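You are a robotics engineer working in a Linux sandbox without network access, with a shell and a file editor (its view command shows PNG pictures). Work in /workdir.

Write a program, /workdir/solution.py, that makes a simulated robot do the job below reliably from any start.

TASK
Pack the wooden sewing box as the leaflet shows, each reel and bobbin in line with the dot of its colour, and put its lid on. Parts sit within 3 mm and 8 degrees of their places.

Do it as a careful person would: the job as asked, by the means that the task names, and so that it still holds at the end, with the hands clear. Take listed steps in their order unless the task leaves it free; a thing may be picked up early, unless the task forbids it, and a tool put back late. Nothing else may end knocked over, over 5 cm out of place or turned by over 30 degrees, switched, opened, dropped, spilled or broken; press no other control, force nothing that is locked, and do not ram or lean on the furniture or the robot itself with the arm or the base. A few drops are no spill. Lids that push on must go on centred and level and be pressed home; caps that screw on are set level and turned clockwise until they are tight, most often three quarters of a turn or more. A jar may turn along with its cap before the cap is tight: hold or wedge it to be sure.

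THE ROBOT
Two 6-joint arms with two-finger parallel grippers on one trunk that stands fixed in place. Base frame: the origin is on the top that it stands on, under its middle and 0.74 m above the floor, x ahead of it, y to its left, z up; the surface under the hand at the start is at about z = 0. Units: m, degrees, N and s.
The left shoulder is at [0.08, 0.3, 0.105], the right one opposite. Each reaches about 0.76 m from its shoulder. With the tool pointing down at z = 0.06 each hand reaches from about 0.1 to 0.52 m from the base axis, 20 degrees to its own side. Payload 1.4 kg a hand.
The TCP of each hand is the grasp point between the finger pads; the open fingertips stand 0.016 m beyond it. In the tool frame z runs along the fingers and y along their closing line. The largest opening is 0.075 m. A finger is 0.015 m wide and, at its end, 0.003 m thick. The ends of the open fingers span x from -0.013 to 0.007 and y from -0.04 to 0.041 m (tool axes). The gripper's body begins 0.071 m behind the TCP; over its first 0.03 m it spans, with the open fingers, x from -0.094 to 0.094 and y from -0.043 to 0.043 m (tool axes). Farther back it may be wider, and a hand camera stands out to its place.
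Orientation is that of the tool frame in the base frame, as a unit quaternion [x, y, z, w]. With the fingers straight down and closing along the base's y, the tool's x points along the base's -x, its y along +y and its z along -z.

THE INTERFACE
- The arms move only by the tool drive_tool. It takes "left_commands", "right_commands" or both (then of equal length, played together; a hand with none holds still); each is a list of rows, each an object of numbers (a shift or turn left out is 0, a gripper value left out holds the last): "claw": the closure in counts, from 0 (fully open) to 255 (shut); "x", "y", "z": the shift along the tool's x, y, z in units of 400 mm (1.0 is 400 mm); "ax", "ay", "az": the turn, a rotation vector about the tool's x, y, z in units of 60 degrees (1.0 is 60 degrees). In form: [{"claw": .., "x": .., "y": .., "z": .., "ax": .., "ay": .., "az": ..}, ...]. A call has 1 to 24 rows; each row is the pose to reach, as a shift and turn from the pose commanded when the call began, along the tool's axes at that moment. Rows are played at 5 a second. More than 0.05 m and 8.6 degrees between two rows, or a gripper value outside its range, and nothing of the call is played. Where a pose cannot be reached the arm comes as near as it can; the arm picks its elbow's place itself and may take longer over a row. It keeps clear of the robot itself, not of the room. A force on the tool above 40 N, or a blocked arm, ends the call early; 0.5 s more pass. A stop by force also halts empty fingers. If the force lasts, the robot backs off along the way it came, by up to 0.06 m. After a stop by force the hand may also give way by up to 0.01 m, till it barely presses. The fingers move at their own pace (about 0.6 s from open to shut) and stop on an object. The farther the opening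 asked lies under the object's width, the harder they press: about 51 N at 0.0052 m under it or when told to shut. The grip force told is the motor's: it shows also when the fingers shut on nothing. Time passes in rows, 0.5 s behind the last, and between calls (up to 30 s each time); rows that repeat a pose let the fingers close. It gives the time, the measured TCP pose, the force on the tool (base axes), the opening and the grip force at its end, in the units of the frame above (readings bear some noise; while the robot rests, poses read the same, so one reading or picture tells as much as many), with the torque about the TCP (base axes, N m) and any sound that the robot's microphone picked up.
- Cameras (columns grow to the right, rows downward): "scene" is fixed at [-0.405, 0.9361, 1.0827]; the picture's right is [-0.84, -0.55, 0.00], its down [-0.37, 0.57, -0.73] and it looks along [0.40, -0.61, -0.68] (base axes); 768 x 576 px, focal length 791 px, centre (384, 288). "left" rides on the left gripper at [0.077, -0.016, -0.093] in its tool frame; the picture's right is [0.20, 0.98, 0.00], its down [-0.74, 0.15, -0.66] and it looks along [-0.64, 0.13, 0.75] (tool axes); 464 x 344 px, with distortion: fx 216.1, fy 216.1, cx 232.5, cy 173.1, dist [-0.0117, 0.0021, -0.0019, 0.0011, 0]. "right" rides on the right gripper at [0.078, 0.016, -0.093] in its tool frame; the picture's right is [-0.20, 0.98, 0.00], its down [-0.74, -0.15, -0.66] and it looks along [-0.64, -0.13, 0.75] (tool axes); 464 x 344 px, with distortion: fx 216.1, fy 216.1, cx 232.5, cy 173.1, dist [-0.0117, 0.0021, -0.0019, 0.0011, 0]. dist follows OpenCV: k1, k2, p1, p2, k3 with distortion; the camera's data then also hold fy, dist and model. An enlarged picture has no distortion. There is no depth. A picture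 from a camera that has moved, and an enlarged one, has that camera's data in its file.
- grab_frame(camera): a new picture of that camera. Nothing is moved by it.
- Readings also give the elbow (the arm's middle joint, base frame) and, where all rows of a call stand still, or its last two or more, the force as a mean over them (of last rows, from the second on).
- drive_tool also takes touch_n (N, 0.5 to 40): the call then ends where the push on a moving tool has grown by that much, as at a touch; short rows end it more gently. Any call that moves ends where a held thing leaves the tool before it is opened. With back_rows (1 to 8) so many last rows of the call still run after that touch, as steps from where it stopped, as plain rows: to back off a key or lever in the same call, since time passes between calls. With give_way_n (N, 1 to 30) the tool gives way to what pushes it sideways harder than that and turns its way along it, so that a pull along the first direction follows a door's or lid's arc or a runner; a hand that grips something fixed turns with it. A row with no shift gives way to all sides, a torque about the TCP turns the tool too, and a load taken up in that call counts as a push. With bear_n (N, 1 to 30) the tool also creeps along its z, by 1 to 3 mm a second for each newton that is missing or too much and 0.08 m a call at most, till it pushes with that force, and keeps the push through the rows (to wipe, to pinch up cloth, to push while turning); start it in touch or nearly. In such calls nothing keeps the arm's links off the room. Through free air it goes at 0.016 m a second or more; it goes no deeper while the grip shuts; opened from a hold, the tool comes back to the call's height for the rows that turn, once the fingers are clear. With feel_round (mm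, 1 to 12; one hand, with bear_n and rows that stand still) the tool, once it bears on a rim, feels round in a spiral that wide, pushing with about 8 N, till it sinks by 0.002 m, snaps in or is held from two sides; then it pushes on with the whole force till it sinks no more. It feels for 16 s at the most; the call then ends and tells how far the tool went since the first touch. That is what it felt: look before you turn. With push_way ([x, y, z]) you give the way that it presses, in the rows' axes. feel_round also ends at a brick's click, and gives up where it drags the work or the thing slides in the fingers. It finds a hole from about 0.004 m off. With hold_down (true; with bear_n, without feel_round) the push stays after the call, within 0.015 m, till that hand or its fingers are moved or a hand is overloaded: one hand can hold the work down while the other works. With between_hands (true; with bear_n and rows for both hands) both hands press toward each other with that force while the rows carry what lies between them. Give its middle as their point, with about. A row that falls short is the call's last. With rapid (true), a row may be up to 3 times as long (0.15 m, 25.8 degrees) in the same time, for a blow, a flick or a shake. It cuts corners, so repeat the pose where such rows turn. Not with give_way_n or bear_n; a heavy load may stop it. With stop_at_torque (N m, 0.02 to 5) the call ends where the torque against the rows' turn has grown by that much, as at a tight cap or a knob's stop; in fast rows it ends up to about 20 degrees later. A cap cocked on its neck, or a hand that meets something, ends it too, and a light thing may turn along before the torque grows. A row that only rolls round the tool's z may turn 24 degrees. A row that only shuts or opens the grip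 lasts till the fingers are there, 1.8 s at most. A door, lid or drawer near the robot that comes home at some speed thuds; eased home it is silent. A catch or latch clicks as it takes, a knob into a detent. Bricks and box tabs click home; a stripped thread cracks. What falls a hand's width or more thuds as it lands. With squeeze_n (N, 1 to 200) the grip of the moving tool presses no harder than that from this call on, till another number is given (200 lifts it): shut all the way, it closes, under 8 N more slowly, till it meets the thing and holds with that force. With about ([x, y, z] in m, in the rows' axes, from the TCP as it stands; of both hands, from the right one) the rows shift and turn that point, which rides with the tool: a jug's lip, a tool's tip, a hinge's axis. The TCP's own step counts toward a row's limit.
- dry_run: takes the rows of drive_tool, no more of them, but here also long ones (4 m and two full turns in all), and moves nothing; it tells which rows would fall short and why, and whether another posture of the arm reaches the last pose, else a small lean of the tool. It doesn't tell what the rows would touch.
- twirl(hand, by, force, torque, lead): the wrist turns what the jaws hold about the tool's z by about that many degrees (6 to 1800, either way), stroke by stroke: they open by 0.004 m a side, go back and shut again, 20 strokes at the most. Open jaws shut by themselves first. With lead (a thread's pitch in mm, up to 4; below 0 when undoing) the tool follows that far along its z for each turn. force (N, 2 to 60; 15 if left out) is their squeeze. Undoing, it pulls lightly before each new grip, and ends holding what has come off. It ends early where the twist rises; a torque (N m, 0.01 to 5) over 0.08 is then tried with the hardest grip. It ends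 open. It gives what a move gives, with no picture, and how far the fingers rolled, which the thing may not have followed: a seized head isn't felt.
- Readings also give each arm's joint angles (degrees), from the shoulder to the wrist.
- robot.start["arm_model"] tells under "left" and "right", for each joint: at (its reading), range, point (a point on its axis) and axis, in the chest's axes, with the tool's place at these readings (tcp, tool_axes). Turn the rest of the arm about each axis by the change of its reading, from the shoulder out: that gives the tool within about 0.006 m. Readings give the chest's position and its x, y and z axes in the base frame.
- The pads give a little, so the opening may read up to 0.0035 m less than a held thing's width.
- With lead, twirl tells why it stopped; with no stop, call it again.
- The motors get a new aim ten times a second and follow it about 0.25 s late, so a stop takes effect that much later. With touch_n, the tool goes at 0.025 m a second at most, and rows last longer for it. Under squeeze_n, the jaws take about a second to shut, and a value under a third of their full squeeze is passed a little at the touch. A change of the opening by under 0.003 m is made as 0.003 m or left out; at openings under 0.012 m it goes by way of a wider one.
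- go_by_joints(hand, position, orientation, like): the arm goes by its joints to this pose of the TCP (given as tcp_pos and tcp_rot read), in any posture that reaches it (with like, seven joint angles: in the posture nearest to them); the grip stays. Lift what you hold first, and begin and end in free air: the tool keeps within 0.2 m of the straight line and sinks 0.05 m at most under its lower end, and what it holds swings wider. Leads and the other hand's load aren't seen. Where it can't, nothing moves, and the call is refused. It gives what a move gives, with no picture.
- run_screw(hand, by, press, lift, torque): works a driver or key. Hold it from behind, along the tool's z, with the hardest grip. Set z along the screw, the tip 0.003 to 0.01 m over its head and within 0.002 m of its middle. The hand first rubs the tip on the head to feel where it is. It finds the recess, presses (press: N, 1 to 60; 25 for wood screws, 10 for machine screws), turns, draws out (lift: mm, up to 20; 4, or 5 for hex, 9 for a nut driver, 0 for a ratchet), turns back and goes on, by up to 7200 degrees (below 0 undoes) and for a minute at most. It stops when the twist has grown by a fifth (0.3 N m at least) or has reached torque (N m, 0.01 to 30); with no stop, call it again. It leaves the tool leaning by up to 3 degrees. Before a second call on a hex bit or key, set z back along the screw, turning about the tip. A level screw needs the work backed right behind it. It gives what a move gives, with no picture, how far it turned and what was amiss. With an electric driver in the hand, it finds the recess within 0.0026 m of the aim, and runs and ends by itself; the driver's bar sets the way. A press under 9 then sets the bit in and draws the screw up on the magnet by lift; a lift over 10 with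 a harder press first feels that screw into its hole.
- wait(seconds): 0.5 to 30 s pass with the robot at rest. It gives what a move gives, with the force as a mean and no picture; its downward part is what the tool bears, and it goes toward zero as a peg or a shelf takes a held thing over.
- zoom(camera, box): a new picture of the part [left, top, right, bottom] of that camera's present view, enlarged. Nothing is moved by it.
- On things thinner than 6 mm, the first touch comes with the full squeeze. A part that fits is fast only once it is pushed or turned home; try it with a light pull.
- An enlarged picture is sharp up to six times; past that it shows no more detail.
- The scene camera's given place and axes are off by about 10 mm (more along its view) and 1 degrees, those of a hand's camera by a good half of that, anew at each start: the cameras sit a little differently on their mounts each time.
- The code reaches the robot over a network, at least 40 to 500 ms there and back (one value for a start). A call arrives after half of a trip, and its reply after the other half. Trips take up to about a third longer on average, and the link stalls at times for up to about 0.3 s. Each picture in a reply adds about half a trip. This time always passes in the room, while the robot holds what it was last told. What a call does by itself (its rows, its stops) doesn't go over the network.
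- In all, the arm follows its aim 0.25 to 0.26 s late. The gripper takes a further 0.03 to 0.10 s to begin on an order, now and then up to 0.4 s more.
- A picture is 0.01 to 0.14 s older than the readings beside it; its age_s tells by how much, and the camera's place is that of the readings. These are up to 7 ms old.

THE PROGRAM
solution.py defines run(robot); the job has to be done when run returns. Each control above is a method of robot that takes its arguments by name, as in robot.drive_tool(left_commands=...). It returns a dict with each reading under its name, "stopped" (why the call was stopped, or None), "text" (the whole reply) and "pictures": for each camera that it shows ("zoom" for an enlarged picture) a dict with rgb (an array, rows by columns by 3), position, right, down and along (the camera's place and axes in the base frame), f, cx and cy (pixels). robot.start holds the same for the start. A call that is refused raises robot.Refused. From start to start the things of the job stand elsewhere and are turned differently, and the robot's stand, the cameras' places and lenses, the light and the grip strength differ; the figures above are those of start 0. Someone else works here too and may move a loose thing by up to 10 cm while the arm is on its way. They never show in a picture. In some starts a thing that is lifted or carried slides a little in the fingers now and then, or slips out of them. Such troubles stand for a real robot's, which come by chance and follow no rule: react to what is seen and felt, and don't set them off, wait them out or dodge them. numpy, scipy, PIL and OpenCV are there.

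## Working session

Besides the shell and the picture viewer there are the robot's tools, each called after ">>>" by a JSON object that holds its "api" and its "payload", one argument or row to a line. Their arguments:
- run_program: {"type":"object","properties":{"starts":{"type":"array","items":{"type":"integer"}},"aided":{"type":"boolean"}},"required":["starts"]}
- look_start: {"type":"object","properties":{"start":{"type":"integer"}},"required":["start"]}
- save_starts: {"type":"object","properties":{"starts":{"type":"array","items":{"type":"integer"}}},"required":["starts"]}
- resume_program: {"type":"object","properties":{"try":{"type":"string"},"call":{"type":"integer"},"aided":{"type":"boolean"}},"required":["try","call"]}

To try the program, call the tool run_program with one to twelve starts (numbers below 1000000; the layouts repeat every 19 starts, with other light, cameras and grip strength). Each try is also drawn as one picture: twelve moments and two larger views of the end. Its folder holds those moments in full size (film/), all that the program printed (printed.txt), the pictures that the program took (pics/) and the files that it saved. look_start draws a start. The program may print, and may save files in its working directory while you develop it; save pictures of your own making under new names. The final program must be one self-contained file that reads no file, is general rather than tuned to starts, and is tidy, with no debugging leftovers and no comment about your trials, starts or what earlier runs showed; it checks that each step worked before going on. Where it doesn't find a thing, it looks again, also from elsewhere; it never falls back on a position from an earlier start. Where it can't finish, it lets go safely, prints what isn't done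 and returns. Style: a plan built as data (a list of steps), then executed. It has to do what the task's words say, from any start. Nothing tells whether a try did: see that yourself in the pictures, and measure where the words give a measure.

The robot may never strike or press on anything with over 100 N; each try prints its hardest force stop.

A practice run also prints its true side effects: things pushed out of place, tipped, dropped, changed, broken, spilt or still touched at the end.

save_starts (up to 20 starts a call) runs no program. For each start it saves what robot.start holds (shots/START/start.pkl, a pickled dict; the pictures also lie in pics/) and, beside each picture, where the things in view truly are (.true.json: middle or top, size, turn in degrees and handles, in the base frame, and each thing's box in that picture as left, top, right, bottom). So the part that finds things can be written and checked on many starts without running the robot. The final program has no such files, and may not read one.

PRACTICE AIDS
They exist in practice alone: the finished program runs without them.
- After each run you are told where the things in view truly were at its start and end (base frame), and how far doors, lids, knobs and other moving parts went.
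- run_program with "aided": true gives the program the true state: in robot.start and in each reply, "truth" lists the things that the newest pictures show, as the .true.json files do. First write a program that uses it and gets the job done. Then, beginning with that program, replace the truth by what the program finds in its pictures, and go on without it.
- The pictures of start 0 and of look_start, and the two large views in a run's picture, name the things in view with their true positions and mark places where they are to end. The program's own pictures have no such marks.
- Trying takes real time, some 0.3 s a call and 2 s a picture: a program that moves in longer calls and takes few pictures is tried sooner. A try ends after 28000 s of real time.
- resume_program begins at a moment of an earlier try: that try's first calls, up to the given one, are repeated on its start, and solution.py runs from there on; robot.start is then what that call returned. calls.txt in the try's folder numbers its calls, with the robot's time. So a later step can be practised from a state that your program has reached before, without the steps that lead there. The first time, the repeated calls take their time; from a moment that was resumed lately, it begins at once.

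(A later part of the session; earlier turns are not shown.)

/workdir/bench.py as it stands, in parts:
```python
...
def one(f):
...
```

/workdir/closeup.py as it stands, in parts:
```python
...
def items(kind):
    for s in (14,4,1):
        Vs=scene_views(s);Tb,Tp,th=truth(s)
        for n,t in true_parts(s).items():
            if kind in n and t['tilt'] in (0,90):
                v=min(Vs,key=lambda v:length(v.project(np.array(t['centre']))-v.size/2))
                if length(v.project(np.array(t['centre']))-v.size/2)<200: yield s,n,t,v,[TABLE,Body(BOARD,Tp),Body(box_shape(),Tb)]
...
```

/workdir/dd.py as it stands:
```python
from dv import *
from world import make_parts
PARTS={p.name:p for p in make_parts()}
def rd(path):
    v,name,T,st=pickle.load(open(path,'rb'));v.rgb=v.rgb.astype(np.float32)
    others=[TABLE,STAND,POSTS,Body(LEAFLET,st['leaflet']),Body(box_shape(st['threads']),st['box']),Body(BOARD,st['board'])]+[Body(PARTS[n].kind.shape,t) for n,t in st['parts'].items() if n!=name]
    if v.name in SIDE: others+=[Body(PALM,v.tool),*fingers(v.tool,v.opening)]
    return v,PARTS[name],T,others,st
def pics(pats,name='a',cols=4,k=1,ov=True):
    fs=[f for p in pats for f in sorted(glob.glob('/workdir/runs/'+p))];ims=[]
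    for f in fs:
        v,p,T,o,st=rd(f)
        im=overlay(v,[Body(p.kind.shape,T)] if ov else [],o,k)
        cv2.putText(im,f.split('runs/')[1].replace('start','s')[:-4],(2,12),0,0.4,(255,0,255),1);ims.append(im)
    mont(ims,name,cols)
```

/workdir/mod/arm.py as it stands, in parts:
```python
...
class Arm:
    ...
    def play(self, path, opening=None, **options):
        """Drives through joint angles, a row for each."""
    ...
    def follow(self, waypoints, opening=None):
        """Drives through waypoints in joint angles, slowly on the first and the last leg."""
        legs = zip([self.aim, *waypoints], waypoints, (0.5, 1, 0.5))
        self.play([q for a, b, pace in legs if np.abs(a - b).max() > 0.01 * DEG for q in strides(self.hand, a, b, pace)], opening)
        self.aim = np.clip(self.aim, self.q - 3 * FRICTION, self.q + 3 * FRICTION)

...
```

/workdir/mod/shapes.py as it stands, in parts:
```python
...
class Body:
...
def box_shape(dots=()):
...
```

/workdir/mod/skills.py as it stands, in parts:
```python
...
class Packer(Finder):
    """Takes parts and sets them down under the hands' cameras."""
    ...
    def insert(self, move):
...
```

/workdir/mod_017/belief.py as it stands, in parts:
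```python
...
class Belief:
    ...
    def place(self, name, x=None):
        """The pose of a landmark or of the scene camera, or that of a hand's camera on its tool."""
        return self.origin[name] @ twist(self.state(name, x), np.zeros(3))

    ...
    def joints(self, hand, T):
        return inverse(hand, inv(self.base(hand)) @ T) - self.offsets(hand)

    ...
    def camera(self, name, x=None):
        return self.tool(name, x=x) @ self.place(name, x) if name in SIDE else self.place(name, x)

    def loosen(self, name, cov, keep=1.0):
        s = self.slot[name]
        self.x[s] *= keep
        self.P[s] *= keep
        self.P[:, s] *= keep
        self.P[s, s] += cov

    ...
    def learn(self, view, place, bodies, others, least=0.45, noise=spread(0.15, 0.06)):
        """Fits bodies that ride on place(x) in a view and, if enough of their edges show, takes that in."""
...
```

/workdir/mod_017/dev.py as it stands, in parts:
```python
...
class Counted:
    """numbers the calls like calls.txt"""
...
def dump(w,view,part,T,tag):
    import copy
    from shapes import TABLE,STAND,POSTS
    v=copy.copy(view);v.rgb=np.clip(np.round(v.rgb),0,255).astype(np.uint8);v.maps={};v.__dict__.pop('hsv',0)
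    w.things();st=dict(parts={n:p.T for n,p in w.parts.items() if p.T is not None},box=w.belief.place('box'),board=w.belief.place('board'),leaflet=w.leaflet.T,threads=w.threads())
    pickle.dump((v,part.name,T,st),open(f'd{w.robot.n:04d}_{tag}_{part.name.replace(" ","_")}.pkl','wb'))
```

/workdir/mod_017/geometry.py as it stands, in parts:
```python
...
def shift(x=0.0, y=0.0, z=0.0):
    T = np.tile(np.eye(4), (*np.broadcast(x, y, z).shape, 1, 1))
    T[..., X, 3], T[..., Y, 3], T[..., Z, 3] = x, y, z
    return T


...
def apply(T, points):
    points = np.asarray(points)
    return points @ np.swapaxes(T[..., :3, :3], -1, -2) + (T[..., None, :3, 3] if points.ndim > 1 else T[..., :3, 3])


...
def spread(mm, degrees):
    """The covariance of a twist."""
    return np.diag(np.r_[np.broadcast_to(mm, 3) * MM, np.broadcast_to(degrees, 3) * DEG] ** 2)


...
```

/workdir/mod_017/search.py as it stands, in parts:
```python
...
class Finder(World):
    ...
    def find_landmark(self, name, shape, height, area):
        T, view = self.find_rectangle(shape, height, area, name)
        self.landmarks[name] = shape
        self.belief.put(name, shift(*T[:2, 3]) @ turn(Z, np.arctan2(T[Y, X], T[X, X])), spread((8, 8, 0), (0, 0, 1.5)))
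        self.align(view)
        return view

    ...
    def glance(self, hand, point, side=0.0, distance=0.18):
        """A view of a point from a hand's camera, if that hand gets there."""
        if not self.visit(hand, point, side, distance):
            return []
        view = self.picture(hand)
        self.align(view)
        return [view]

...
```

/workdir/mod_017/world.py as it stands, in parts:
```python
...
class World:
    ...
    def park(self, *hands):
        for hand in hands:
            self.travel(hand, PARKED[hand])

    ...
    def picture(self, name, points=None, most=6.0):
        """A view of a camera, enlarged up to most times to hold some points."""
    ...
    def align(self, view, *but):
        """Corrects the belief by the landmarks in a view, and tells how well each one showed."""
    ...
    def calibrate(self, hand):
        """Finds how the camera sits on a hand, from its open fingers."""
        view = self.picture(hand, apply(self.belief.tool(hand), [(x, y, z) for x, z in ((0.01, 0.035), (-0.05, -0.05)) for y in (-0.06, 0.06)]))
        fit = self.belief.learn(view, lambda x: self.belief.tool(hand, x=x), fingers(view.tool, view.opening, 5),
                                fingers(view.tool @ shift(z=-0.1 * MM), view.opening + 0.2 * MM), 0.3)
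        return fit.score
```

```bash
cd /workdir; cat runs/018_start3/dev.txt | cut -c1-250; echo; cat runs/018_start0/dev.txt | grep -v "risen\|  seen" | cut -c1-230 | head -90
```

```text
survey 47 54.2 95 []
chalk 47 54.2 95
  study 0.89 0.84 0.90 [ 1.4  0.  -0.6] tilt 1.7
  take left cost 0.7 room 33.4 above -0.8
  down [0.8 0.2 1. ]
  grip 7.2 8.0
  load  0.94 0.85 0.88 0.73 [-3.2  0.5 -1.1] [ 0.1 -0.7 -0.3]
  put cost 0.3 room 6.1 True
  load  0.87 0.77 0.81 0.74 [ 0.1 -0.1 -0.1] [ 0.2 -0.4  0.1]
  try (2.5, 0) 8 at [ 1.9  0.6 15.2] trail [ 1.1  1.7 -2.2  1.2 -0.7  0.3]
  touch [ 3.4 -0.8 12.7] [ 1.2 -1.2  3.7] 94.4
    TRUE touch [ 3.2  1.1 13.5] tilt 0
  felt [ 3.6 -4.8 12. ] [-0.4 -4.4  0.6] [0.1 1.3 6.8] 111.7
    TRUE felt [ 4.2  0.1 13.5] tilt 4
  load  0.83 0.82 0.82 0.72 [-0.1  0.1  0.2] [ 0.2 -0.1 -0.2]
  seen [ 4.2 -4.7 11.8] [-0.4 -4.3  0.7]
  risen trail [  0.6  -6.9 -19.9  12.7   5.4   1. ]
  load  0.79 0.80 0.79 0.74 [ 0.1 -0.1  0.1] [0.2 0.3 0.4]
  try (0, -2.5) 4 at [-0.7 -1.6  7.2] trail [  3.1 -12.8 -11.3  11.4   3.1  -0.1]
  touch [-1.4 -2.8  7.3] [ 1.7 -1.2  0.3] 118.6
    TRUE touch [-0.8  0.1  8.5] tilt 1
  felt [-1.3 -4.8 -0.9] [ 2.  -0.6  0.7] [5.5 2.3 3.8] 136.4
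    TRUE felt [-0.8 -0.9  0.5] tilt 3
  load  0.80 0.74 0.81 0.66 [0.  0.  0.6] [ 0.1 -0.2 -0.1]
  seen [-1.3 -4.7 -1.8] [ 1.9 -0.5  0.8]
  risen trail [ -2.  -12.1 -14.2  15.6   8.8  -4.5]
  load  0.75 0.57 0.61 0.74 [-0.2 -0.1 -0.8] [-0.3  0.2  0.4]
  try (-2, 2) 12 at [-10.4  -0.   13.1] trail [13.1 -3.3 -7.5 -1.2 39.2  8.8]
  touch [-10.4  -0.7  13.2] [-0.1 -0.6  6.1] 144.2
    TRUE touch [-8.   1.  13.5] tilt 2
  felt [-10.2  -4.1  12.6] [-1.  -1.4  0.4] [1.  0.1 8.6] 161.0
    TRUE felt [-7.   1.  13.5] tilt 2
  load  0.76 0.59 0.58 0.74 [-0.  0. -0.] [ 0.1 -0.  -0. ]
  seen [-10.1  -3.7  12.2] [-0.8 -1.4  0.4]
  risen trail [ -0.1  -6.6 -19.5  15.4   7.5  -0.4]
  load  0.61 0.48 0.52 0.74 [ 0.2 -0.1 -0.3] [ 0.1 -0.3 -0. ]
  try (0, 0) 8 at [ 3.   2.1 13.9] trail [  5.3 -13.7 -15.5   8.1  17.    2.9]
  touch [ 2.4  0.6 13.5] [0.3 0.5 2.5] 168.4
    TRUE touch [ 4.   3.  13.5] tilt 1
  felt [ 3.  -2.2 12.6] [ 1.2 -0.9  0.5] [-0.4  1.5 10.1] 185.4
    TRUE felt [ 5.   1.  14.5] tilt 2
  load  0.96 0.81 0.79 0.73 [-0.7  0.3  1.9] [-0.1 -0.7 -0.1]
  seen [ 3.9 -3.4 10.7] [ 0.7 -1.1  0.6]
  seat -0.31 0.68 0.88 [-2.9  0.4  5.2] tilt 5.9
needle tube 113 188.4 407
  study 0.88 0.65 1.00 [ 0.9  0.  -0.6] tilt 0.3
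  take left cost 0.8 room 16.4 above -0.3
  down [-0.5  1.8 -8.1]
  grip 15.2 16.0
  load  0.75 0.81 0.82 0.92 [-0.9  0.4 -0.3] [-0.2 -0.6  0.1]
  put cost 0.4 room 12.1 True
  load  0.87 0.80 0.81 0.93 [ 0.7 -0.   0.6] [ 0.1 -0.  -0. ]
  try (2.5, 0) 8 at [ 2.5  0.2 19.2] trail [ 6.8 -4.  -0.7 -7.7  0.7  4.8]
  touch [ 2.5 -0.3 16. ] [ 0.9 -0.7  3.3] 218.9
    TRUE touch [ 4.   0.  15.4] tilt 0
  felt [ 3.9 -3.1 15.9] [-3.8 -6.9 -0.6] [0.5 0.5 7.1] 235.9
    TRUE felt [ 3.  -1.  15.4] tilt 8
  load  0.85 0.81 0.80 0.93 [-0.3  0.1  0.2] [ 0.   0.1 -0. ]
  seen [ 4.1 -2.9 15.5] [-3.4 -7.  -0.6]
  risen trail [ -0.6  -8.2 -17.4   5.4   2.   -2.3]
  load  0.66 0.89 0.89 0.82 [ 0.1 -0.  -0.2] [-0.1 -0.2  0.1]
  try (0, -2.5) 4 at [-17.4   2.6  15.7] trail [  2.2 -14.4 -17.  -14.6  -4.2   4.3]
  touch [-15.3   3.   15.8] [2.  0.  6.9] 243.9
    TRUE touch [-4.5  3.  15.4] tilt 3
  felt [-17.6  -2.2  16.5] [1.1 0.9 0.2] [0.2 0.  1.5] 260.8
    TRUE felt [-6.5 -1.  15.4] tilt 2
  load  0.88 0.77 0.75 0.92 [-0.2 -0.3  0.2] [ 0.5  0.  -0.2]
  seen [-17.9  -1.8  16. ] [1.3 1.3 0.3]
  risen trail [ -1.6  -6.3 -11.4  -4.    2.4  -1. ]
  load  0.86 0.76 0.76 0.92 [ 0.2  0.3 -0.1] [-0.4  0.3 -0.1]
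  try (-2, 2) 12 at [-2.9  2.  15.7] trail [ 3.1  2.  -9.5 -6.8  8.3  8.2]
  touch [-1.4  2.2 11.9] [-0.4 -0.4  0.7] 267.6
    TRUE touch [ 1.5  1.  11.4] tilt 1
  felt [-2.9  2.6 -0.5] [-2.5 -1.4 -0.6] [-2.2 -1.1  7.6] 285.4
    TRUE felt [ 1.5  1.  -0.6] tilt 3
  load  0.49 0.71 0.77 0.90 [ 0.1  0.  -0.3] [-0.4 -0.2 -0.1]
  seen [-2.9  3.3 -0.8] [-2.6 -1.8 -0.7]
  risen trail [  2.5 -17.3 -15.5  21.8  -5.    0.1]
  load  0.67 0.84 0.81 0.90 [-0. -0.  0.] [ 0. -0. -0.]
  try (0, 0) 8 at [ 1.5  6.4 16.4] trail [  1.9 -13.3  -9.1  -0.1 -22.1  -1.5]
  touch [ 0.3  5.7 16.3] [ 0.2 -0.7  6.2] 293.1
    TRUE touch [ 2.5  5.  15.4] tilt 2
  felt [-0.9  1.4 16.7] [-0.4 -5.3 -0.3] [ 1.9 -0.2  7.1] 310.1
    TRUE felt [ 2.5  3.  15.4] tilt 5
  load  0.81 0.85 0.80 0.92 [-0.6  0.1  0.6] [ 0.1  0.1 -0.1]
  seen [-1.2  1.  16.5] [-0.  -5.3 -0.3]
  seat 0.29 0.10 0.64 [ 2.2 -6.3  2.3] tilt 15.2
pincushion 178 313.1 744
  study 0.91 0.60 1.00 [0.7 0.2 0.7] tilt 0.6
  take left cost 1.3 room 27.3 above 0.6
  down [ 1.3 -0.4 -0.3]
  grip 38.8 40.0
  load  0.86 0.59 0.60 1.00 [-2.   0.  -1.3] [-0.6 -1.2  0.3]
  put cost 1.2 room 3.1 True
  load  0.88 0.49 0.51 1.00 [-0.2  0.1  0.3] [ 0.1 -0.4 -0. ]
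  try (2.5, 0) 8 at [ 2.1 -1.8 11.8] trail [ 6.6  9.3 -7.2  6.  -0.7  8.1]
  touch [ 3.4 -1.   8. ] [-0.2 -0.1  5.6] 345.6
    TRUE touch [ 4.5 -0.2  7.7] tilt 1
  felt [ 3.5 -5.7  6.4] [-3.4 -6.9 -0.5] [1.9 0.6 6. ] 362.6
    TRUE felt [ 5.5 -2.2  6.7] tilt 7
  load  0.87 0.48 0.48 1.00 [-0.   0.1  0.2] [ 0.1  0.  -0.1]
  seen [ 3.8 -4.9  6.6] [-3.3 -6.9 -0.4]
  risen trail [ -0.8 -10.4 -13.8   1.3   0.7  -4.3]
  load  0.88 0.40 0.44 0.97 [ 0.2 -0.1 -0.1] [ 0.3 -0.2 -0.2]
  try (0, -2.5) 4 at [-1.   0.6  1.3] trail [  2.2 -16.7 -11.4   2.8  -3.3  -3.4]
  touch [-1.9 -0.4  1.1] [1.6 0.3 0.1] 370.1
    TRUE touch [-0.5  0.8 -0.3] tilt 2
  felt [-2.5  1.  -0.2] [-2.5  0.7  0.2] [-0.5 -2.6  4.3] 387.4
    TRUE felt [-0.5  1.8 -0.3] tilt 2
  load  0.88 0.41 0.42 0.98 [-0.3  0.1  0.4] [-0.1 -0.2  0.1]
  seen [-2.6  0.8 -0.7] [-2.4  0.6  0.2]
  risen trail [  1.9 -12.2  -7.8   4.3 -11.7  -1.1]
  load  0.90 0.46 0.51 1.00 [-0.   0.   0.1] [ 0.1 -0.2 -0.1]
  try (-2, 2) 12 at [-2.7  1.9  7.8] trail [  3.1  -7.    4.  -27.9 -11.1   7.6]
  touch [-3.4  2.1  7.6] [-2.8 -2.6  6.5] 394.6
    TRUE touch [-2.5  1.8  6.7] tilt 1
  felt [-2.9 -1.9  3.3] [ 1.3 -1.3 -0. ] [-2.7  0.7  8.2] 411.6
    TRUE felt [-0.5 -1.2  3.7] tilt 7
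  load  0.87 0.47 0.45 1.00 [-0.4 -0.  -1.5] [-0.   0.1  0. ]
  seen [-3.3 -1.2  4.7] [ 1.7 -1.2 -0. ]
  risen trail [  2.1 -15.4  -6.2  10.4  -5.7  -1.2]
  load  0.88 0.44 0.39 0.99 [-0.2  0.1  0.4] [ 0.2  0.2 -0.1]
  try (0, 0) 8 at [ 0.3 -0.6  3.1] trail [  5.6 -19.4   0.2   2.5  -0.6   2.8]
  touch [-0.7 -0.7  2.9] [ 0.9 -2.6  3.6] 418.7
    TRUE touch [-0.5 -0.2  0.7] tilt 6
  felt [-1.7 -3.2 -0.1] [-0.4 -0.5  0.1] [-5.1  3.3 12.2] 435.9
    TRUE felt [ 0.5 -1.2 -0.3] tilt 3
  load  0.89 0.39 0.41 0.90 [-0.   0.1  1. ] [ 0.1  0.3 -0.1]
  seen [-1.7 -3.2 -1. ] [-0.  -0.2  0.1]
  seat 0.92 0.39 0.93 [-0.4 -0.1  1.8] tilt 5.1
black bobbin 243 439.3 1082
  study 0.38 0.25 1.00 [-4.7  1.6 -1.4] tilt 5.2
TROUBLE the black bobbin is not where it was
divider 249 449.8 1117
  study 0.07 0.26 0.74 [-19.8  -2.3  -0.1] tilt 7.3
TROUBLE the divider is not where it was
lid 254 457.6 1157
  study 0.67 0.36 0.41 [0.4 4.1 1.7] tilt 1.7
  take left cost 0.3 room 99.5 above -4.0
  down [-6.5 -1.3 36.2]
  grip 38.4 16.0
TROUBLE the fingers missed the lid

  DRY left hand would fall short: row 15 (row 15: joint 4 at its end (1 is at the shoulder); short by 0.051 m and 295.0 degrees; another posture of the arm reaches the last pose) [-21.4   3.2  91.8  72.5 -13.3  51.8] [140.   0.  8
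  DRY left hand would fall short: row 15 (row 15: joint 4 at its end (1 is at the shoulder); short by 0.051 m and 297.0 degrees; another posture of the arm reaches the last pose) [-21.4   3.2  91.8  72.5 -13.3  51.8] [140.   0.  8
  DRY left hand would fall short: row 15 (row 15: joint 4 at its end (1 is at the shoulder); short by 0.05 m and 300.0 degrees; another posture of the arm reaches the last pose) [-21.4   3.2  91.8  72.5 -13.3  51.8] [140.   0.  80
  DRY left hand would fall short: row 15 (row 15: joint 4 at its end (1 is at the shoulder); short by 0.049 m and 301.0 degrees; another posture of the arm reaches the last pose) [-21.4   3.2  91.8  72.5 -13.3  51.8] [140.   0.  8
  DRY left hand would fall short: row 17 (row 17: joint 4 at its end (1 is at the shoulder); short by 0.041 m and 297.0 degrees; another posture of the arm reaches the last pose) [-21.4   3.2  91.8  72.5 -13.3  51.8] [110.   0.  8
  DRY left hand would fall short: row 17 (row 17: joint 4 at its end (1 is at the shoulder); short by 0.041 m and 297.0 degrees; another posture of the arm reaches the last pose) [-21.4   3.2  91.8  72.5 -13.3  51.8] [110.   0.  8
  DRY left hand would fall short: row 17 (row 17: joint 4 at its end (1 is at the shoulder); short by 0.04 m and 301.0 degrees; another posture of the arm reaches the last pose) [-21.4   3.2  91.8  72.5 -13.3  51.8] [110.   0.  80
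  DRY left hand would fall short: row 17 (row 17: joint 4 at its end (1 is at the shoulder); short by 0.04 m and 301.0 degrees; another posture of the arm reaches the last pose) [-21.4   3.2  91.8  72.5 -13.3  51.8] [110.   0.  80
survey 58 64.0 132 ['blue bobbin']
chalk 58 64.0 132
  study 0.87 0.86 0.91 [ 0.1  0.6 -0.9] tilt 0.9
  take right cost 0.7 room 13.1 above -1.0
  down [-1.1  1.1  0.5]
  grip 7.1 8.0
  load  0.85 0.79 0.81 0.75 [-1.8 -0.1 -1.1] [-0.5 -0.   0.8]
  put cost 0.3 room 6.1 True
  load  0.37 0.62 0.66 0.50 [ 0.7 -0.1  0.1] [ 0.1 -0.5 -0.1]
  try (2.5, 0) 8 at [ 3.4 -0.9 16.1] trail [-0.4  2.8 -2.   0.3  1.9  1.6]
  touch [ 3.3  0.4 12.6] [0.  1.1 3.1] 115.5
    TRUE touch [ 4.  -0.  13.5] tilt 1
  felt [ 5.4  0.3 13.5] [ 4.2 -1.3 -0. ] [-0.3  0.6  8.5] 133.1
    TRUE felt [ 4.  -1.  14.5] tilt 4
  load  0.50 0.78 0.68 0.33 [-1.5 -0.4  1.3] [0.  0.2 0.5]
  load  0.47 1.00 0.92 0.25 [ 0.1  0.1 -0.7] [ 0.2  0.1 -0. ]
  try (0, -2.5) 4 at [ 3.9 -8.5 12.6] trail [ 6.6 -2.2 -8.9  3.4 19.1  6.9]
  touch [ 3.1 -7.4 12.3] [2.  0.1 8.9] 140.5
    TRUE touch [ 3.  -9.  13.5] tilt 1
  felt [ 4.5 -9.2 12.9] [1.6 2.7 0.4] [-0.1  3.2  5.7] 157.4
    TRUE felt [ 3.  -9.  14.5] tilt 3
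  load  0.11 0.00 0.00 0.19 [ 0. -0.  0.] [-0. -0.  0.]
  load  0.58 1.00 0.94 0.29 [ 0.2  0.1 -0.3] [ 0.1  0.1 -0.1]
  try (-2, 2) 12 at [-2.1 -6.  12.8] trail [  9.6  -1.3  -7.3 -11.6  28.3   6.9]
  touch [-2.4 -5.3 13. ] [ 0.6 -0.7  4.6] 165.2
    TRUE touch [-2.  -7.  14.5] tilt 2
  felt [ 0.7 -4.7 11.6] [-0.8  0.5  0.3] [-1.6 -2.7  8.1] 182.3
    TRUE felt [-1.  -5.  13.5] tilt 1
  load  0.48 0.89 0.81 0.33 [ 0.1 -0.1  0.2] [ 0.3  0.2 -0.2]
  load  0.47 0.77 0.80 0.35 [ 0.  -0.   0.2] [-0.   0.1  0. ]
  try (0, 0) 8 at [ 1.  -2.4 11.6] trail [ 5.4 -6.6 -4.3  3.6  6.8  5.5]
  touch [ 0.6 -1.7 11.6] [-0.6 -0.3  7.9] 189.4
    TRUE touch [ 1.  -3.  13.5] tilt 0
  felt [ 2.9 -2.1 13.1] [ 3.4 -0.8  0.1] [0.5 1.1 9.6] 206.3
    TRUE felt [ 1.  -4.  14.5] tilt 4
  load  0.46 1.00 1.00 0.28 [-0.5  0.  -0.2] [ 0. -0. -0.]
  seat 0.23 0.62 0.51 [ 0.7 -4.7  6.8] tilt 16.0
needle tube 119 209.5 465
  study 0.85 0.87 1.00 [-1.1  0.3  4.5] tilt 0.2
  take right cost 0.4 room 19.9 above -0.7
  down [-0.3  1.1 -0.7]
  grip 15.0 16.0
  load  0.94 0.75 0.78 0.92 [ 1.1 -0.2  0. ] [-0.1  0.2  0. ]
  put cost 0.1 room 12.3 True
  load  0.76 0.70 0.70 0.92 [ 0.5  0.3 -0.7] [-0.  -0.2  0. ]
  try (2.5, 0) 8 at [ 3.3  0.5 21.5] trail [ 0.7 -4.  -6.7  4.9  5.5  3.6]
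  touch [ 2.   0.4 15.7] [0.9 1.2 4.7] 239.4
    TRUE touch [ 1.   1.  15.4] tilt 0
  felt [ 1.1  2.4 14.8] [ 3.1 -2.   0.2] [ 0.3 -1.1  7.7] 256.6
    TRUE felt [ 1.   1.  15.4] tilt 4
  load  0.71 0.68 0.72 0.90 [ 0.   0.1 -0.1] [-0.1 -0.   0. ]
  load  0.83 0.63 0.63 0.70 [-0.1  0.1  0.1] [-0.1 -0.1  0. ]
  try (0, -2.5) 4 at [-1.  -1.1 11.4] trail [ -0.9 -24.5  -8.7  17.8  -0.9  -2. ]
  touch [-1.4 -1.7  7.8] [0.3 1.  0.3] 263.9
    TRUE touch [-1.   0.   7.4] tilt 0
  felt [-1.6 -1.   0.5] [ 2.6 -1.   0.3] [5.  4.5 5.3] 281.8
    TRUE felt [ 0.  -1.  -0.6] tilt 3
  load  0.81 0.54 0.57 0.56 [-0.1 -0.2  0.1] [ 0.2 -0.  -0.4]
  load  0.79 0.72 0.75 0.82 [ 0.4  0.1 -0.4] [ 0.1  0.1 -0. ]
  try (-2, 2) 12 at [ -9.9 -11.9  16.7] trail [  3.1 -12.5  -4.2 -26.1  12.2  -1.8]
  touch [-10.7 -10.8  15.6] [-3.  -3.7  3.3] 290.2
    TRUE touch [-10.   -8.   15.4] tilt 3
  felt [-10.9  -7.9  15.2] [ 2.3 -1.5  0.4] [ 1.1 -0.2  8.1] 307.5
    TRUE felt [-10.   -8.   15.4] tilt 3
  load SLID 0.88 0.61 0.83 0.69 [-0.3 -0.1  0.3] [0.1 0.  0.4]
  load  0.79 0.61 0.66 0.35 [ 0.1  0.  -0.2] [-0.1 -0.3  0. ]
  try (0, 0) 8 at [-14.7 -13.9  10.4] trail [ -0.7 -18.8 -30.8 -41.3   1.6  -5.3]
  touch [-14.8 -13.9   3.3] [-3.4 -3.4 -0.9] 316.6
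    TRUE touch [-15.  -10.    2.4] tilt 4
  felt [-15.5 -11.4  -0.4] [-1.5  1.5 -0.1] [-1.2 -3.3  8.1] 334.3
    TRUE felt [-15.  -12.   -0.6] tilt 2
  load  0.76 0.62 0.62 0.42 [-0.1  0.1  0. ] [-0.1  0.   0. ]
  seat 0.32 0.18 0.79 [ 4.2 -3.2 -2.1] tilt 13.3
pincushion 180 337.3 775
  study 0.90 0.64 1.00 [ 1.  -0.5  1.2] tilt 1.1
  take left cost 1.2 room 20.3 above 0.7
  down [-0.2 -0.9  0.8]
  grip 38.8 40.0
  load  0.88 0.51 0.56 0.99 [-3.2  0.1 -2.7] [ 0.  -0.5 -0. ]
  put cost 5.3 room 47.7 False
pincushion 202 375.6 843
  study 0.82 0.55 1.00 [1.3 1.  3. ] tilt 1.2
```

```bash
cd /workdir && export OMP_NUM_THREADS=1; grep -A8 "^lid" runs/018_start4/dev.txt | cut -c1-200; grep -A12 "^divider" runs/018_start[04]/dev.txt | cut -c15-200; python - <<'EOF'
from bench import *
np.set_printoptions(precision=2)
out=collections.defaultdict(list)
for f in sorted(glob.glob('runs/017_start*/d0*.pkl')):
    if '_study_' in f or '_wide_' in f: continue
    v,p,T,o,st=rd(f);box=o[4]
    c=apply(inv(box.T),T[:3,3])
    if abs(c[0])>.13 or abs(c[1])>.09: continue
    seat=apply(box.T,np.r_[c[:2],(p.seat[2]+p.catch)*MM])
    Tp=one(f)[3]
    fit=Fit(v,[box],[b for b in o if b is not box]+[Body(p.kind.shape,Tp)],seat,spread(.7,.15))
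    d=(apply(fit.motion,seat)-seat)@v.T[:3,:3]/MM
    out[v.name,p.name.split()[-1]].append(np.r_[d,fit.score,fit.count])
for k,a in out.items():
    a=np.array(a);print(k,len(a),'mean',a.mean(0),'sd',a.std(0)[:3],'max',np.abs(a).max(0)[:3])
EOF
```

```text
0/dev.txt:divider 329 620.4 1552
0/dev.txt-  study 0.64 0.31 0.52 [0.6 0.2 0.4] tilt 0.7
0/dev.txt-  take right cost 0.8 room 62.4 above -0.5
0/dev.txt-  down [-1.2  0.6 -1.8]
0/dev.txt-  grip 4.1 5.0
0/dev.txt-  load  0.92 0.64 0.63 0.70 [-1.4  0.1  0.8] [ 0.1 -0.3  0.9]
0/dev.txt-  put cost 0.4 room 9.1 True
0/dev.txt-  load  0.69 0.88 0.88 0.70 [ 0.3  0.2 -0.6] [-0.2  0.   0.2]
0/dev.txt-  try (2.5, 0) 8 at [ 9.3 -2.  58.2] trail [ 4.  16.7  6.2  1.  30.   1.2]
0/dev.txt-  touch [ 7.6 -0.7 54.1] [-0.9 -1.   6.5] 658.9
0/dev.txt-    TRUE touch [ 6.5 -1.2 54.4] tilt 4
0/dev.txt-  T the right arm was stopped in row 1 (right hand): it sank and bears again, or is held from two sides; the commanded pose is now the measured one
0/dev.txt-  felt [ 4.5 -4.5 36. ] [-1.2 -2.3 -0.2] [0.9 0.3 0. ] 662.8

4/dev.txt:divider 287 470.8 1106
4/dev.txt-  study 0.72 0.66 0.56 [-1.3  0.   0.9] tilt 1.8
4/dev.txt-  take right cost 1.7 room 18.0 above -0.0
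4/dev.txt-  down [-0.5  0.5  0.5]
4/dev.txt-  grip 4.2 5.0
4/dev.txt-  load  0.90 0.60 0.64 0.80 [-1.9 -0.2 -1. ] [-0.4  0.   0.1]
4/dev.txt-  put cost 0.7 room 18.5 True
4/dev.txt-  load  0.88 0.89 0.89 0.87 [3.4 0.2 1.6] [-0.9  4.1 -0.4]
4/dev.txt-  try (2.5, 0) 8 at [ 4.1  3.7 52.1] trail [ 4.5  9.8  2.5 10.1  9.   3.8]
4/dev.txt-  touch [ 3.7  3.5 51.8] [-0.5 -2.3  4.4] 507.5
4/dev.txt-  felt [ 8.5 10.2 48.5] [10.8 -1.9  1. ] [0.8 4.2 6.7] 524.6
4/dev.txt-  load SLID 0.89 0.31 0.82 0.86 [ 2.4 -0.3 -3.5] [ 1.2 10.8  0.6]
4/dev.txt-  seen [ 5.5  2.2 47.8] [ 0.8  2.1 -0.2]
('left', 'reel') 22 mean [  0.04  -0.03  -0.     0.77 201.82] sd [0.13 0.14 0.31] max [0.25 0.5  0.66]
('left', 'bobbin') 14 mean [-0.09 -0.13  0.32  0.67 76.71] sd [0.28 0.18 0.5 ] max [0.71 0.58 1.8 ]
('left', 'measure') 4 mean [ -0.07  -0.06  -0.01   0.78 161.5 ] sd [0.04 0.09 0.18] max [0.12 0.14 0.28]
('left', 'pincushion') 6 mean [ -0.04   0.13   0.06   0.82 320.83] sd [0.1  0.14 0.13] max [0.19 0.41 0.27]
('left', 'thimble') 4 mean [ -0.12  -0.11   0.31   0.72 140.25] sd [0.15 0.27 0.41] max [0.34 0.56 0.96]
('left', 'chalk') 4 mean [  0.14  -0.09   0.17   0.71 325.5 ] sd [0.14 0.05 0.2 ] max [0.28 0.13 0.34]
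('left', 'tube') 4 mean [ -0.03   0.04   0.12   0.77 318.  ] sd [0.06 0.1  0.14] max [0.12 0.2  0.33]
('right', 'bobbin') 2 mean [-0.09  0.35 -0.29  0.69 76.5 ] sd [0.34 0.2  0.18] max [0.43 0.55 0.47]
('right', 'chalk') 2 mean [ -0.23  -0.17  -0.22   0.72 276.5 ] sd [0.16 0.01 0.23] max [0.39 0.18 0.46]
('right', 'tube') 2 mean [  0.23   0.39  -0.39   0.71 239.  ] sd [0.31 0.24 0.68] max [0.53 0.63 1.07]
('right', 'divider') 2 mean [ -0.05  -0.17   0.14   0.86 321.5 ] sd [0.   0.03 0.24] max [0.06 0.21 0.37]
```

```bash
cd /workdir && cp solution.py probe_feel.py && cat > solution.py <<'EOF'
import sys,pickle,time; sys.path.insert(0,'/workdir/mod')
from skills import *
PROF=dict(cur=(1,[1,.5,.25,.08,0]),slow=(1.2,[1,1,.87,.75,.62,.5,.4,.3,.2,.12,.05,0]),step=(1.5,[1,1,0,0]),expo=(2,[1,1,.6,.36,.22,.13,.08,.04,.02,0]),
          dither=(1,[1,-.8,.62,-.48,.36,-.26,.18,-.1,0]),small=(.8,[1,1,.75,.5,.25,0]))
def run(robot):
    robot=Counted(robot);w=Packer(robot);t0=time.time();rng=np.random.default_rng(1)
    for arm in w.arms.values(): arm.follow([arm.q - np.array([0, 20, 0, 0, 0, 0]) * DEG])
    w.park(*SIDE);w.calibrate('left')
    w.belief.learn(w.picture('scene'), lambda x: np.eye(4), [STAND], [TABLE, POSTS])
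    w.find_landmark('box', box_shape(), RIM * MM, BOX_AREA)
    box=w.belief.place('box')[:3,3];w.glance('left',box);w.glance('left',box,-.8);w.glance('left',box,.3,.1)
    arm=w.arms['left'];q0=arm.q.copy();log=[]
    def look():
        v=w.picture('left');w.belief.loosen(('left','play'),np.eye(6)*(.15*DEG)**2);w.align(v)
        return arm.aim.copy(),arm.q.copy(),inv(w.belief.place('box'))@w.belief.camera('left')@inv(M0)
    M0=w.belief.place('left');B0=w.belief.place('box');w.surveyed=True
    down=w.belief.joints('left',shift(z=-7*MM)@arm.tool)-q0;sg=np.where(down<-.1*DEG,-1,1)
    for rep in range(7):
        for name,(amp,sh) in PROF.items():
            g=q0+rng.normal(0,.2*DEG,6)
            arm.play(g-sg*amp*DEG*np.array(sh)[:,None]);a=look()
            arm.play(g+down*np.array([.2,.4,.6,.8,.93,1])[:,None]);b=look()
            log.append((name,a,b))
    import copy;b=w.belief
    pickle.dump((log,b,B0,down,sg),open('sysid.pkl','wb'))
EOF
```

```text
(no output)
```

>>> {"api": "run_program", "payload": {
  "starts": [3,12]
}}

```text
start 3: the program ran to its end; ended at 195 s after 188 calls; force stops 0; side effects: none; picture: runs/019_start3/film.png
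truly, at the start (base frame, m): wooden sewing box middle [0.392, 0.233, 0.034], turned -89.0 degrees; cotton reel middle [0.522, -0.092, 0.022], turned 2.0 degrees; plastic bobbin middle [0.3, -0.195, 0.006], turned 71.0 degrees; cotton reel middle [0.349, -0.156, 0.028], turned -169.0 degrees; plastic bobbin middle [0.323, 0.024, 0.012], turned 91.0 degrees; cotton reel middle [0.435, 0.028, 0.028], turned -90.0 degrees; plastic bobbin middle [0.081, -0.132, 0.006], turned -105.0 degrees; cotton reel middle [0.435, -0.034, 0.028], turned -90.0 degrees; plastic bobbin middle [0.187, 0.032, 0.006], turned -115.0 degrees; cotton reel middle [0.39, -0.094, 0.028], turned 174.0 degrees; plastic bobbin middle [0.338, -0.044, 0.012], turned -122.0 degrees; pink tape measure middle [0.124, -0.021, 0.009], turned -153.0 degrees; green pincushion middle [0.315, -0.096, 0.026], turned -90.0 degrees; brass thimble middle [0.418, 0.066, 0.011], turned -17.0 degrees; purple needle tube middle [0.451, -0.096, 0.032], turned 14.0 degrees; blue marking chalk middle [0.375, 0.028, 0.026], turned -90.0 degrees
truly, at the end (base frame, m): wooden sewing box middle [0.392, 0.233, 0.034], turned -89.0 degrees; cotton reel middle [0.522, -0.092, 0.022], turned 2.0 degrees; plastic bobbin middle [0.3, -0.195, 0.006], turned 71.0 degrees; cotton reel middle [0.349, -0.156, 0.028], turned -169.0 degrees; plastic bobbin middle [0.323, 0.024, 0.012], turned 91.0 degrees; cotton reel middle [0.435, 0.028, 0.028], turned -90.0 degrees; plastic bobbin middle [0.081, -0.132, 0.006], turned -105.0 degrees; cotton reel middle [0.435, -0.034, 0.028], turned -90.0 degrees; plastic bobbin middle [0.187, 0.032, 0.006], turned -115.0 degrees; cotton reel middle [0.39, -0.094, 0.028], turned 174.0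 degrees; plastic bobbin middle [0.338, -0.044, 0.012], turned -122.0 degrees; pink tape measure middle [0.124, -0.021, 0.009], turned -153.0 degrees; green pincushion middle [0.315, -0.096, 0.026], turned -90.0 degrees; brass thimble middle [0.418, 0.066, 0.011], turned -17.0 degrees; purple needle tube middle [0.451, -0.096, 0.032], turned 14.0 degrees; blue marking chalk middle [0.375, 0.028, 0.026], turned -90.0 degrees

start 12: the program ran to its end; ended at 299 s after 194 calls; force stops 0; side effects: none; picture: runs/019_start12/film.png
truly, at the start (base frame, m): wooden sewing box middle [0.332, 0.1, 0.034], turned -176.0 degrees; cotton reel middle [0.435, -0.196, 0.028], turned -90.0 degrees; plastic bobbin middle [0.264, -0.093, 0.012], turned 89.0 degrees; cotton reel middle [0.375, -0.258, 0.028], turned -90.0 degrees; plastic bobbin middle [0.328, -0.038, 0.009], turned -42.0 degrees; cotton reel middle [0.435, -0.072, 0.028], turned -90.0 degrees; plastic bobbin middle [0.287, -0.264, 0.012], turned 164.0 degrees; cotton reel middle [0.439, -0.147, 0.028], turned 54.0 degrees; plastic bobbin middle [0.214, -0.062, 0.006], turned -1.0 degrees; cotton reel middle [0.435, -0.258, 0.028], turned -90.0 degrees; plastic bobbin middle [0.514, -0.298, 0.006], turned -179.0 degrees; pink tape measure middle [0.075, -0.114, 0.009], turned -21.0 degrees; green pincushion middle [0.315, -0.196, 0.026], turned -90.0 degrees; brass thimble middle [0.363, -0.165, 0.017], turned -21.0 degrees; purple needle tube middle [0.52, -0.24, 0.026], turned -94.0 degrees; blue marking chalk middle [0.375, -0.072, 0.026], turned -90.0 degrees
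truly, at the end (base frame, m): wooden sewing box middle [0.332, 0.1, 0.034], turned -176.0 degrees; cotton reel middle [0.435, -0.196, 0.028], turned -90.0 degrees; plastic bobbin middle [0.264, -0.093, 0.012], turned 89.0 degrees; cotton reel middle [0.375, -0.258, 0.028], turned -90.0 degrees; plastic bobbin middle [0.328, -0.038, 0.009], turned -42.0 degrees; cotton reel middle [0.435, -0.072, 0.028], turned -90.0 degrees; plastic bobbin middle [0.287, -0.264, 0.012], turned 164.0 degrees; cotton reel middle [0.439, -0.147, 0.028], turned 54.0 degrees; plastic bobbin middle [0.214, -0.062, 0.006], turned -1.0 degrees; cotton reel middle [0.435, -0.258, 0.028], turned -90.0 degrees; plastic bobbin middle [0.514, -0.298, 0.006], turned -179.0 degrees; pink tape measure middle [0.075, -0.114, 0.009], turned -21.0 degrees; green pincushion middle [0.315, -0.196, 0.026], turned -90.0 degrees; brass thimble middle [0.363, -0.165, 0.017], turned -21.0 degrees; purple needle tube middle [0.52, -0.24, 0.026], turned -94.0 degrees; blue marking chalk middle [0.375, -0.072, 0.026], turned -90.0 degrees
```

```bash
cd /workdir; ls; wc -l mod/*.py; ls runs
```

```text
__pycache__
b2.py
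ba.py
ba2.py
bench.py
boardfit.pkl
boxfit.pkl
boxfit2.pkl
boxm.py
closeup.py
colstats.py
dd.py
dv.py
evalfind.py
evalplan.py
fing.pkl
fingm.py
mod
mod_017
old
partdata.pkl
partm.py
pics
probe_feel.py
probe_survey.py
prof
runs
shots
solution.py
src
start0
statm.py
t.py
t2.py
truecam.pkl
v
  113 mod/arm.py
   87 mod/belief.py
   42 mod/dev.py
  133 mod/geometry.py
  268 mod/planner.py
  157 mod/search.py
  228 mod/shapes.py
  167 mod/skills.py
  310 mod/vision.py
  199 mod/world.py
 1704 total
002_start1
003_start5
004_start5
005_start5
006_start0
006_start1
006_start13
006_start2
006_start4
006_start7
007_start1
007_start14
007_start4
008_start0
008_start1
008_start13
008_start7
009_start10
009_start14
009_start17
009_start18
009_start3
009_start4
009_start8
009_start9
010_start0
010_start5
011_start0
011_start3
012_start0
013_start0
014_start0
015_start3
016_start3
016_start9
017_start1
017_start2
017_start3
017_start5
018_start0
018_start3
018_start4
019_start12
019_start3
```

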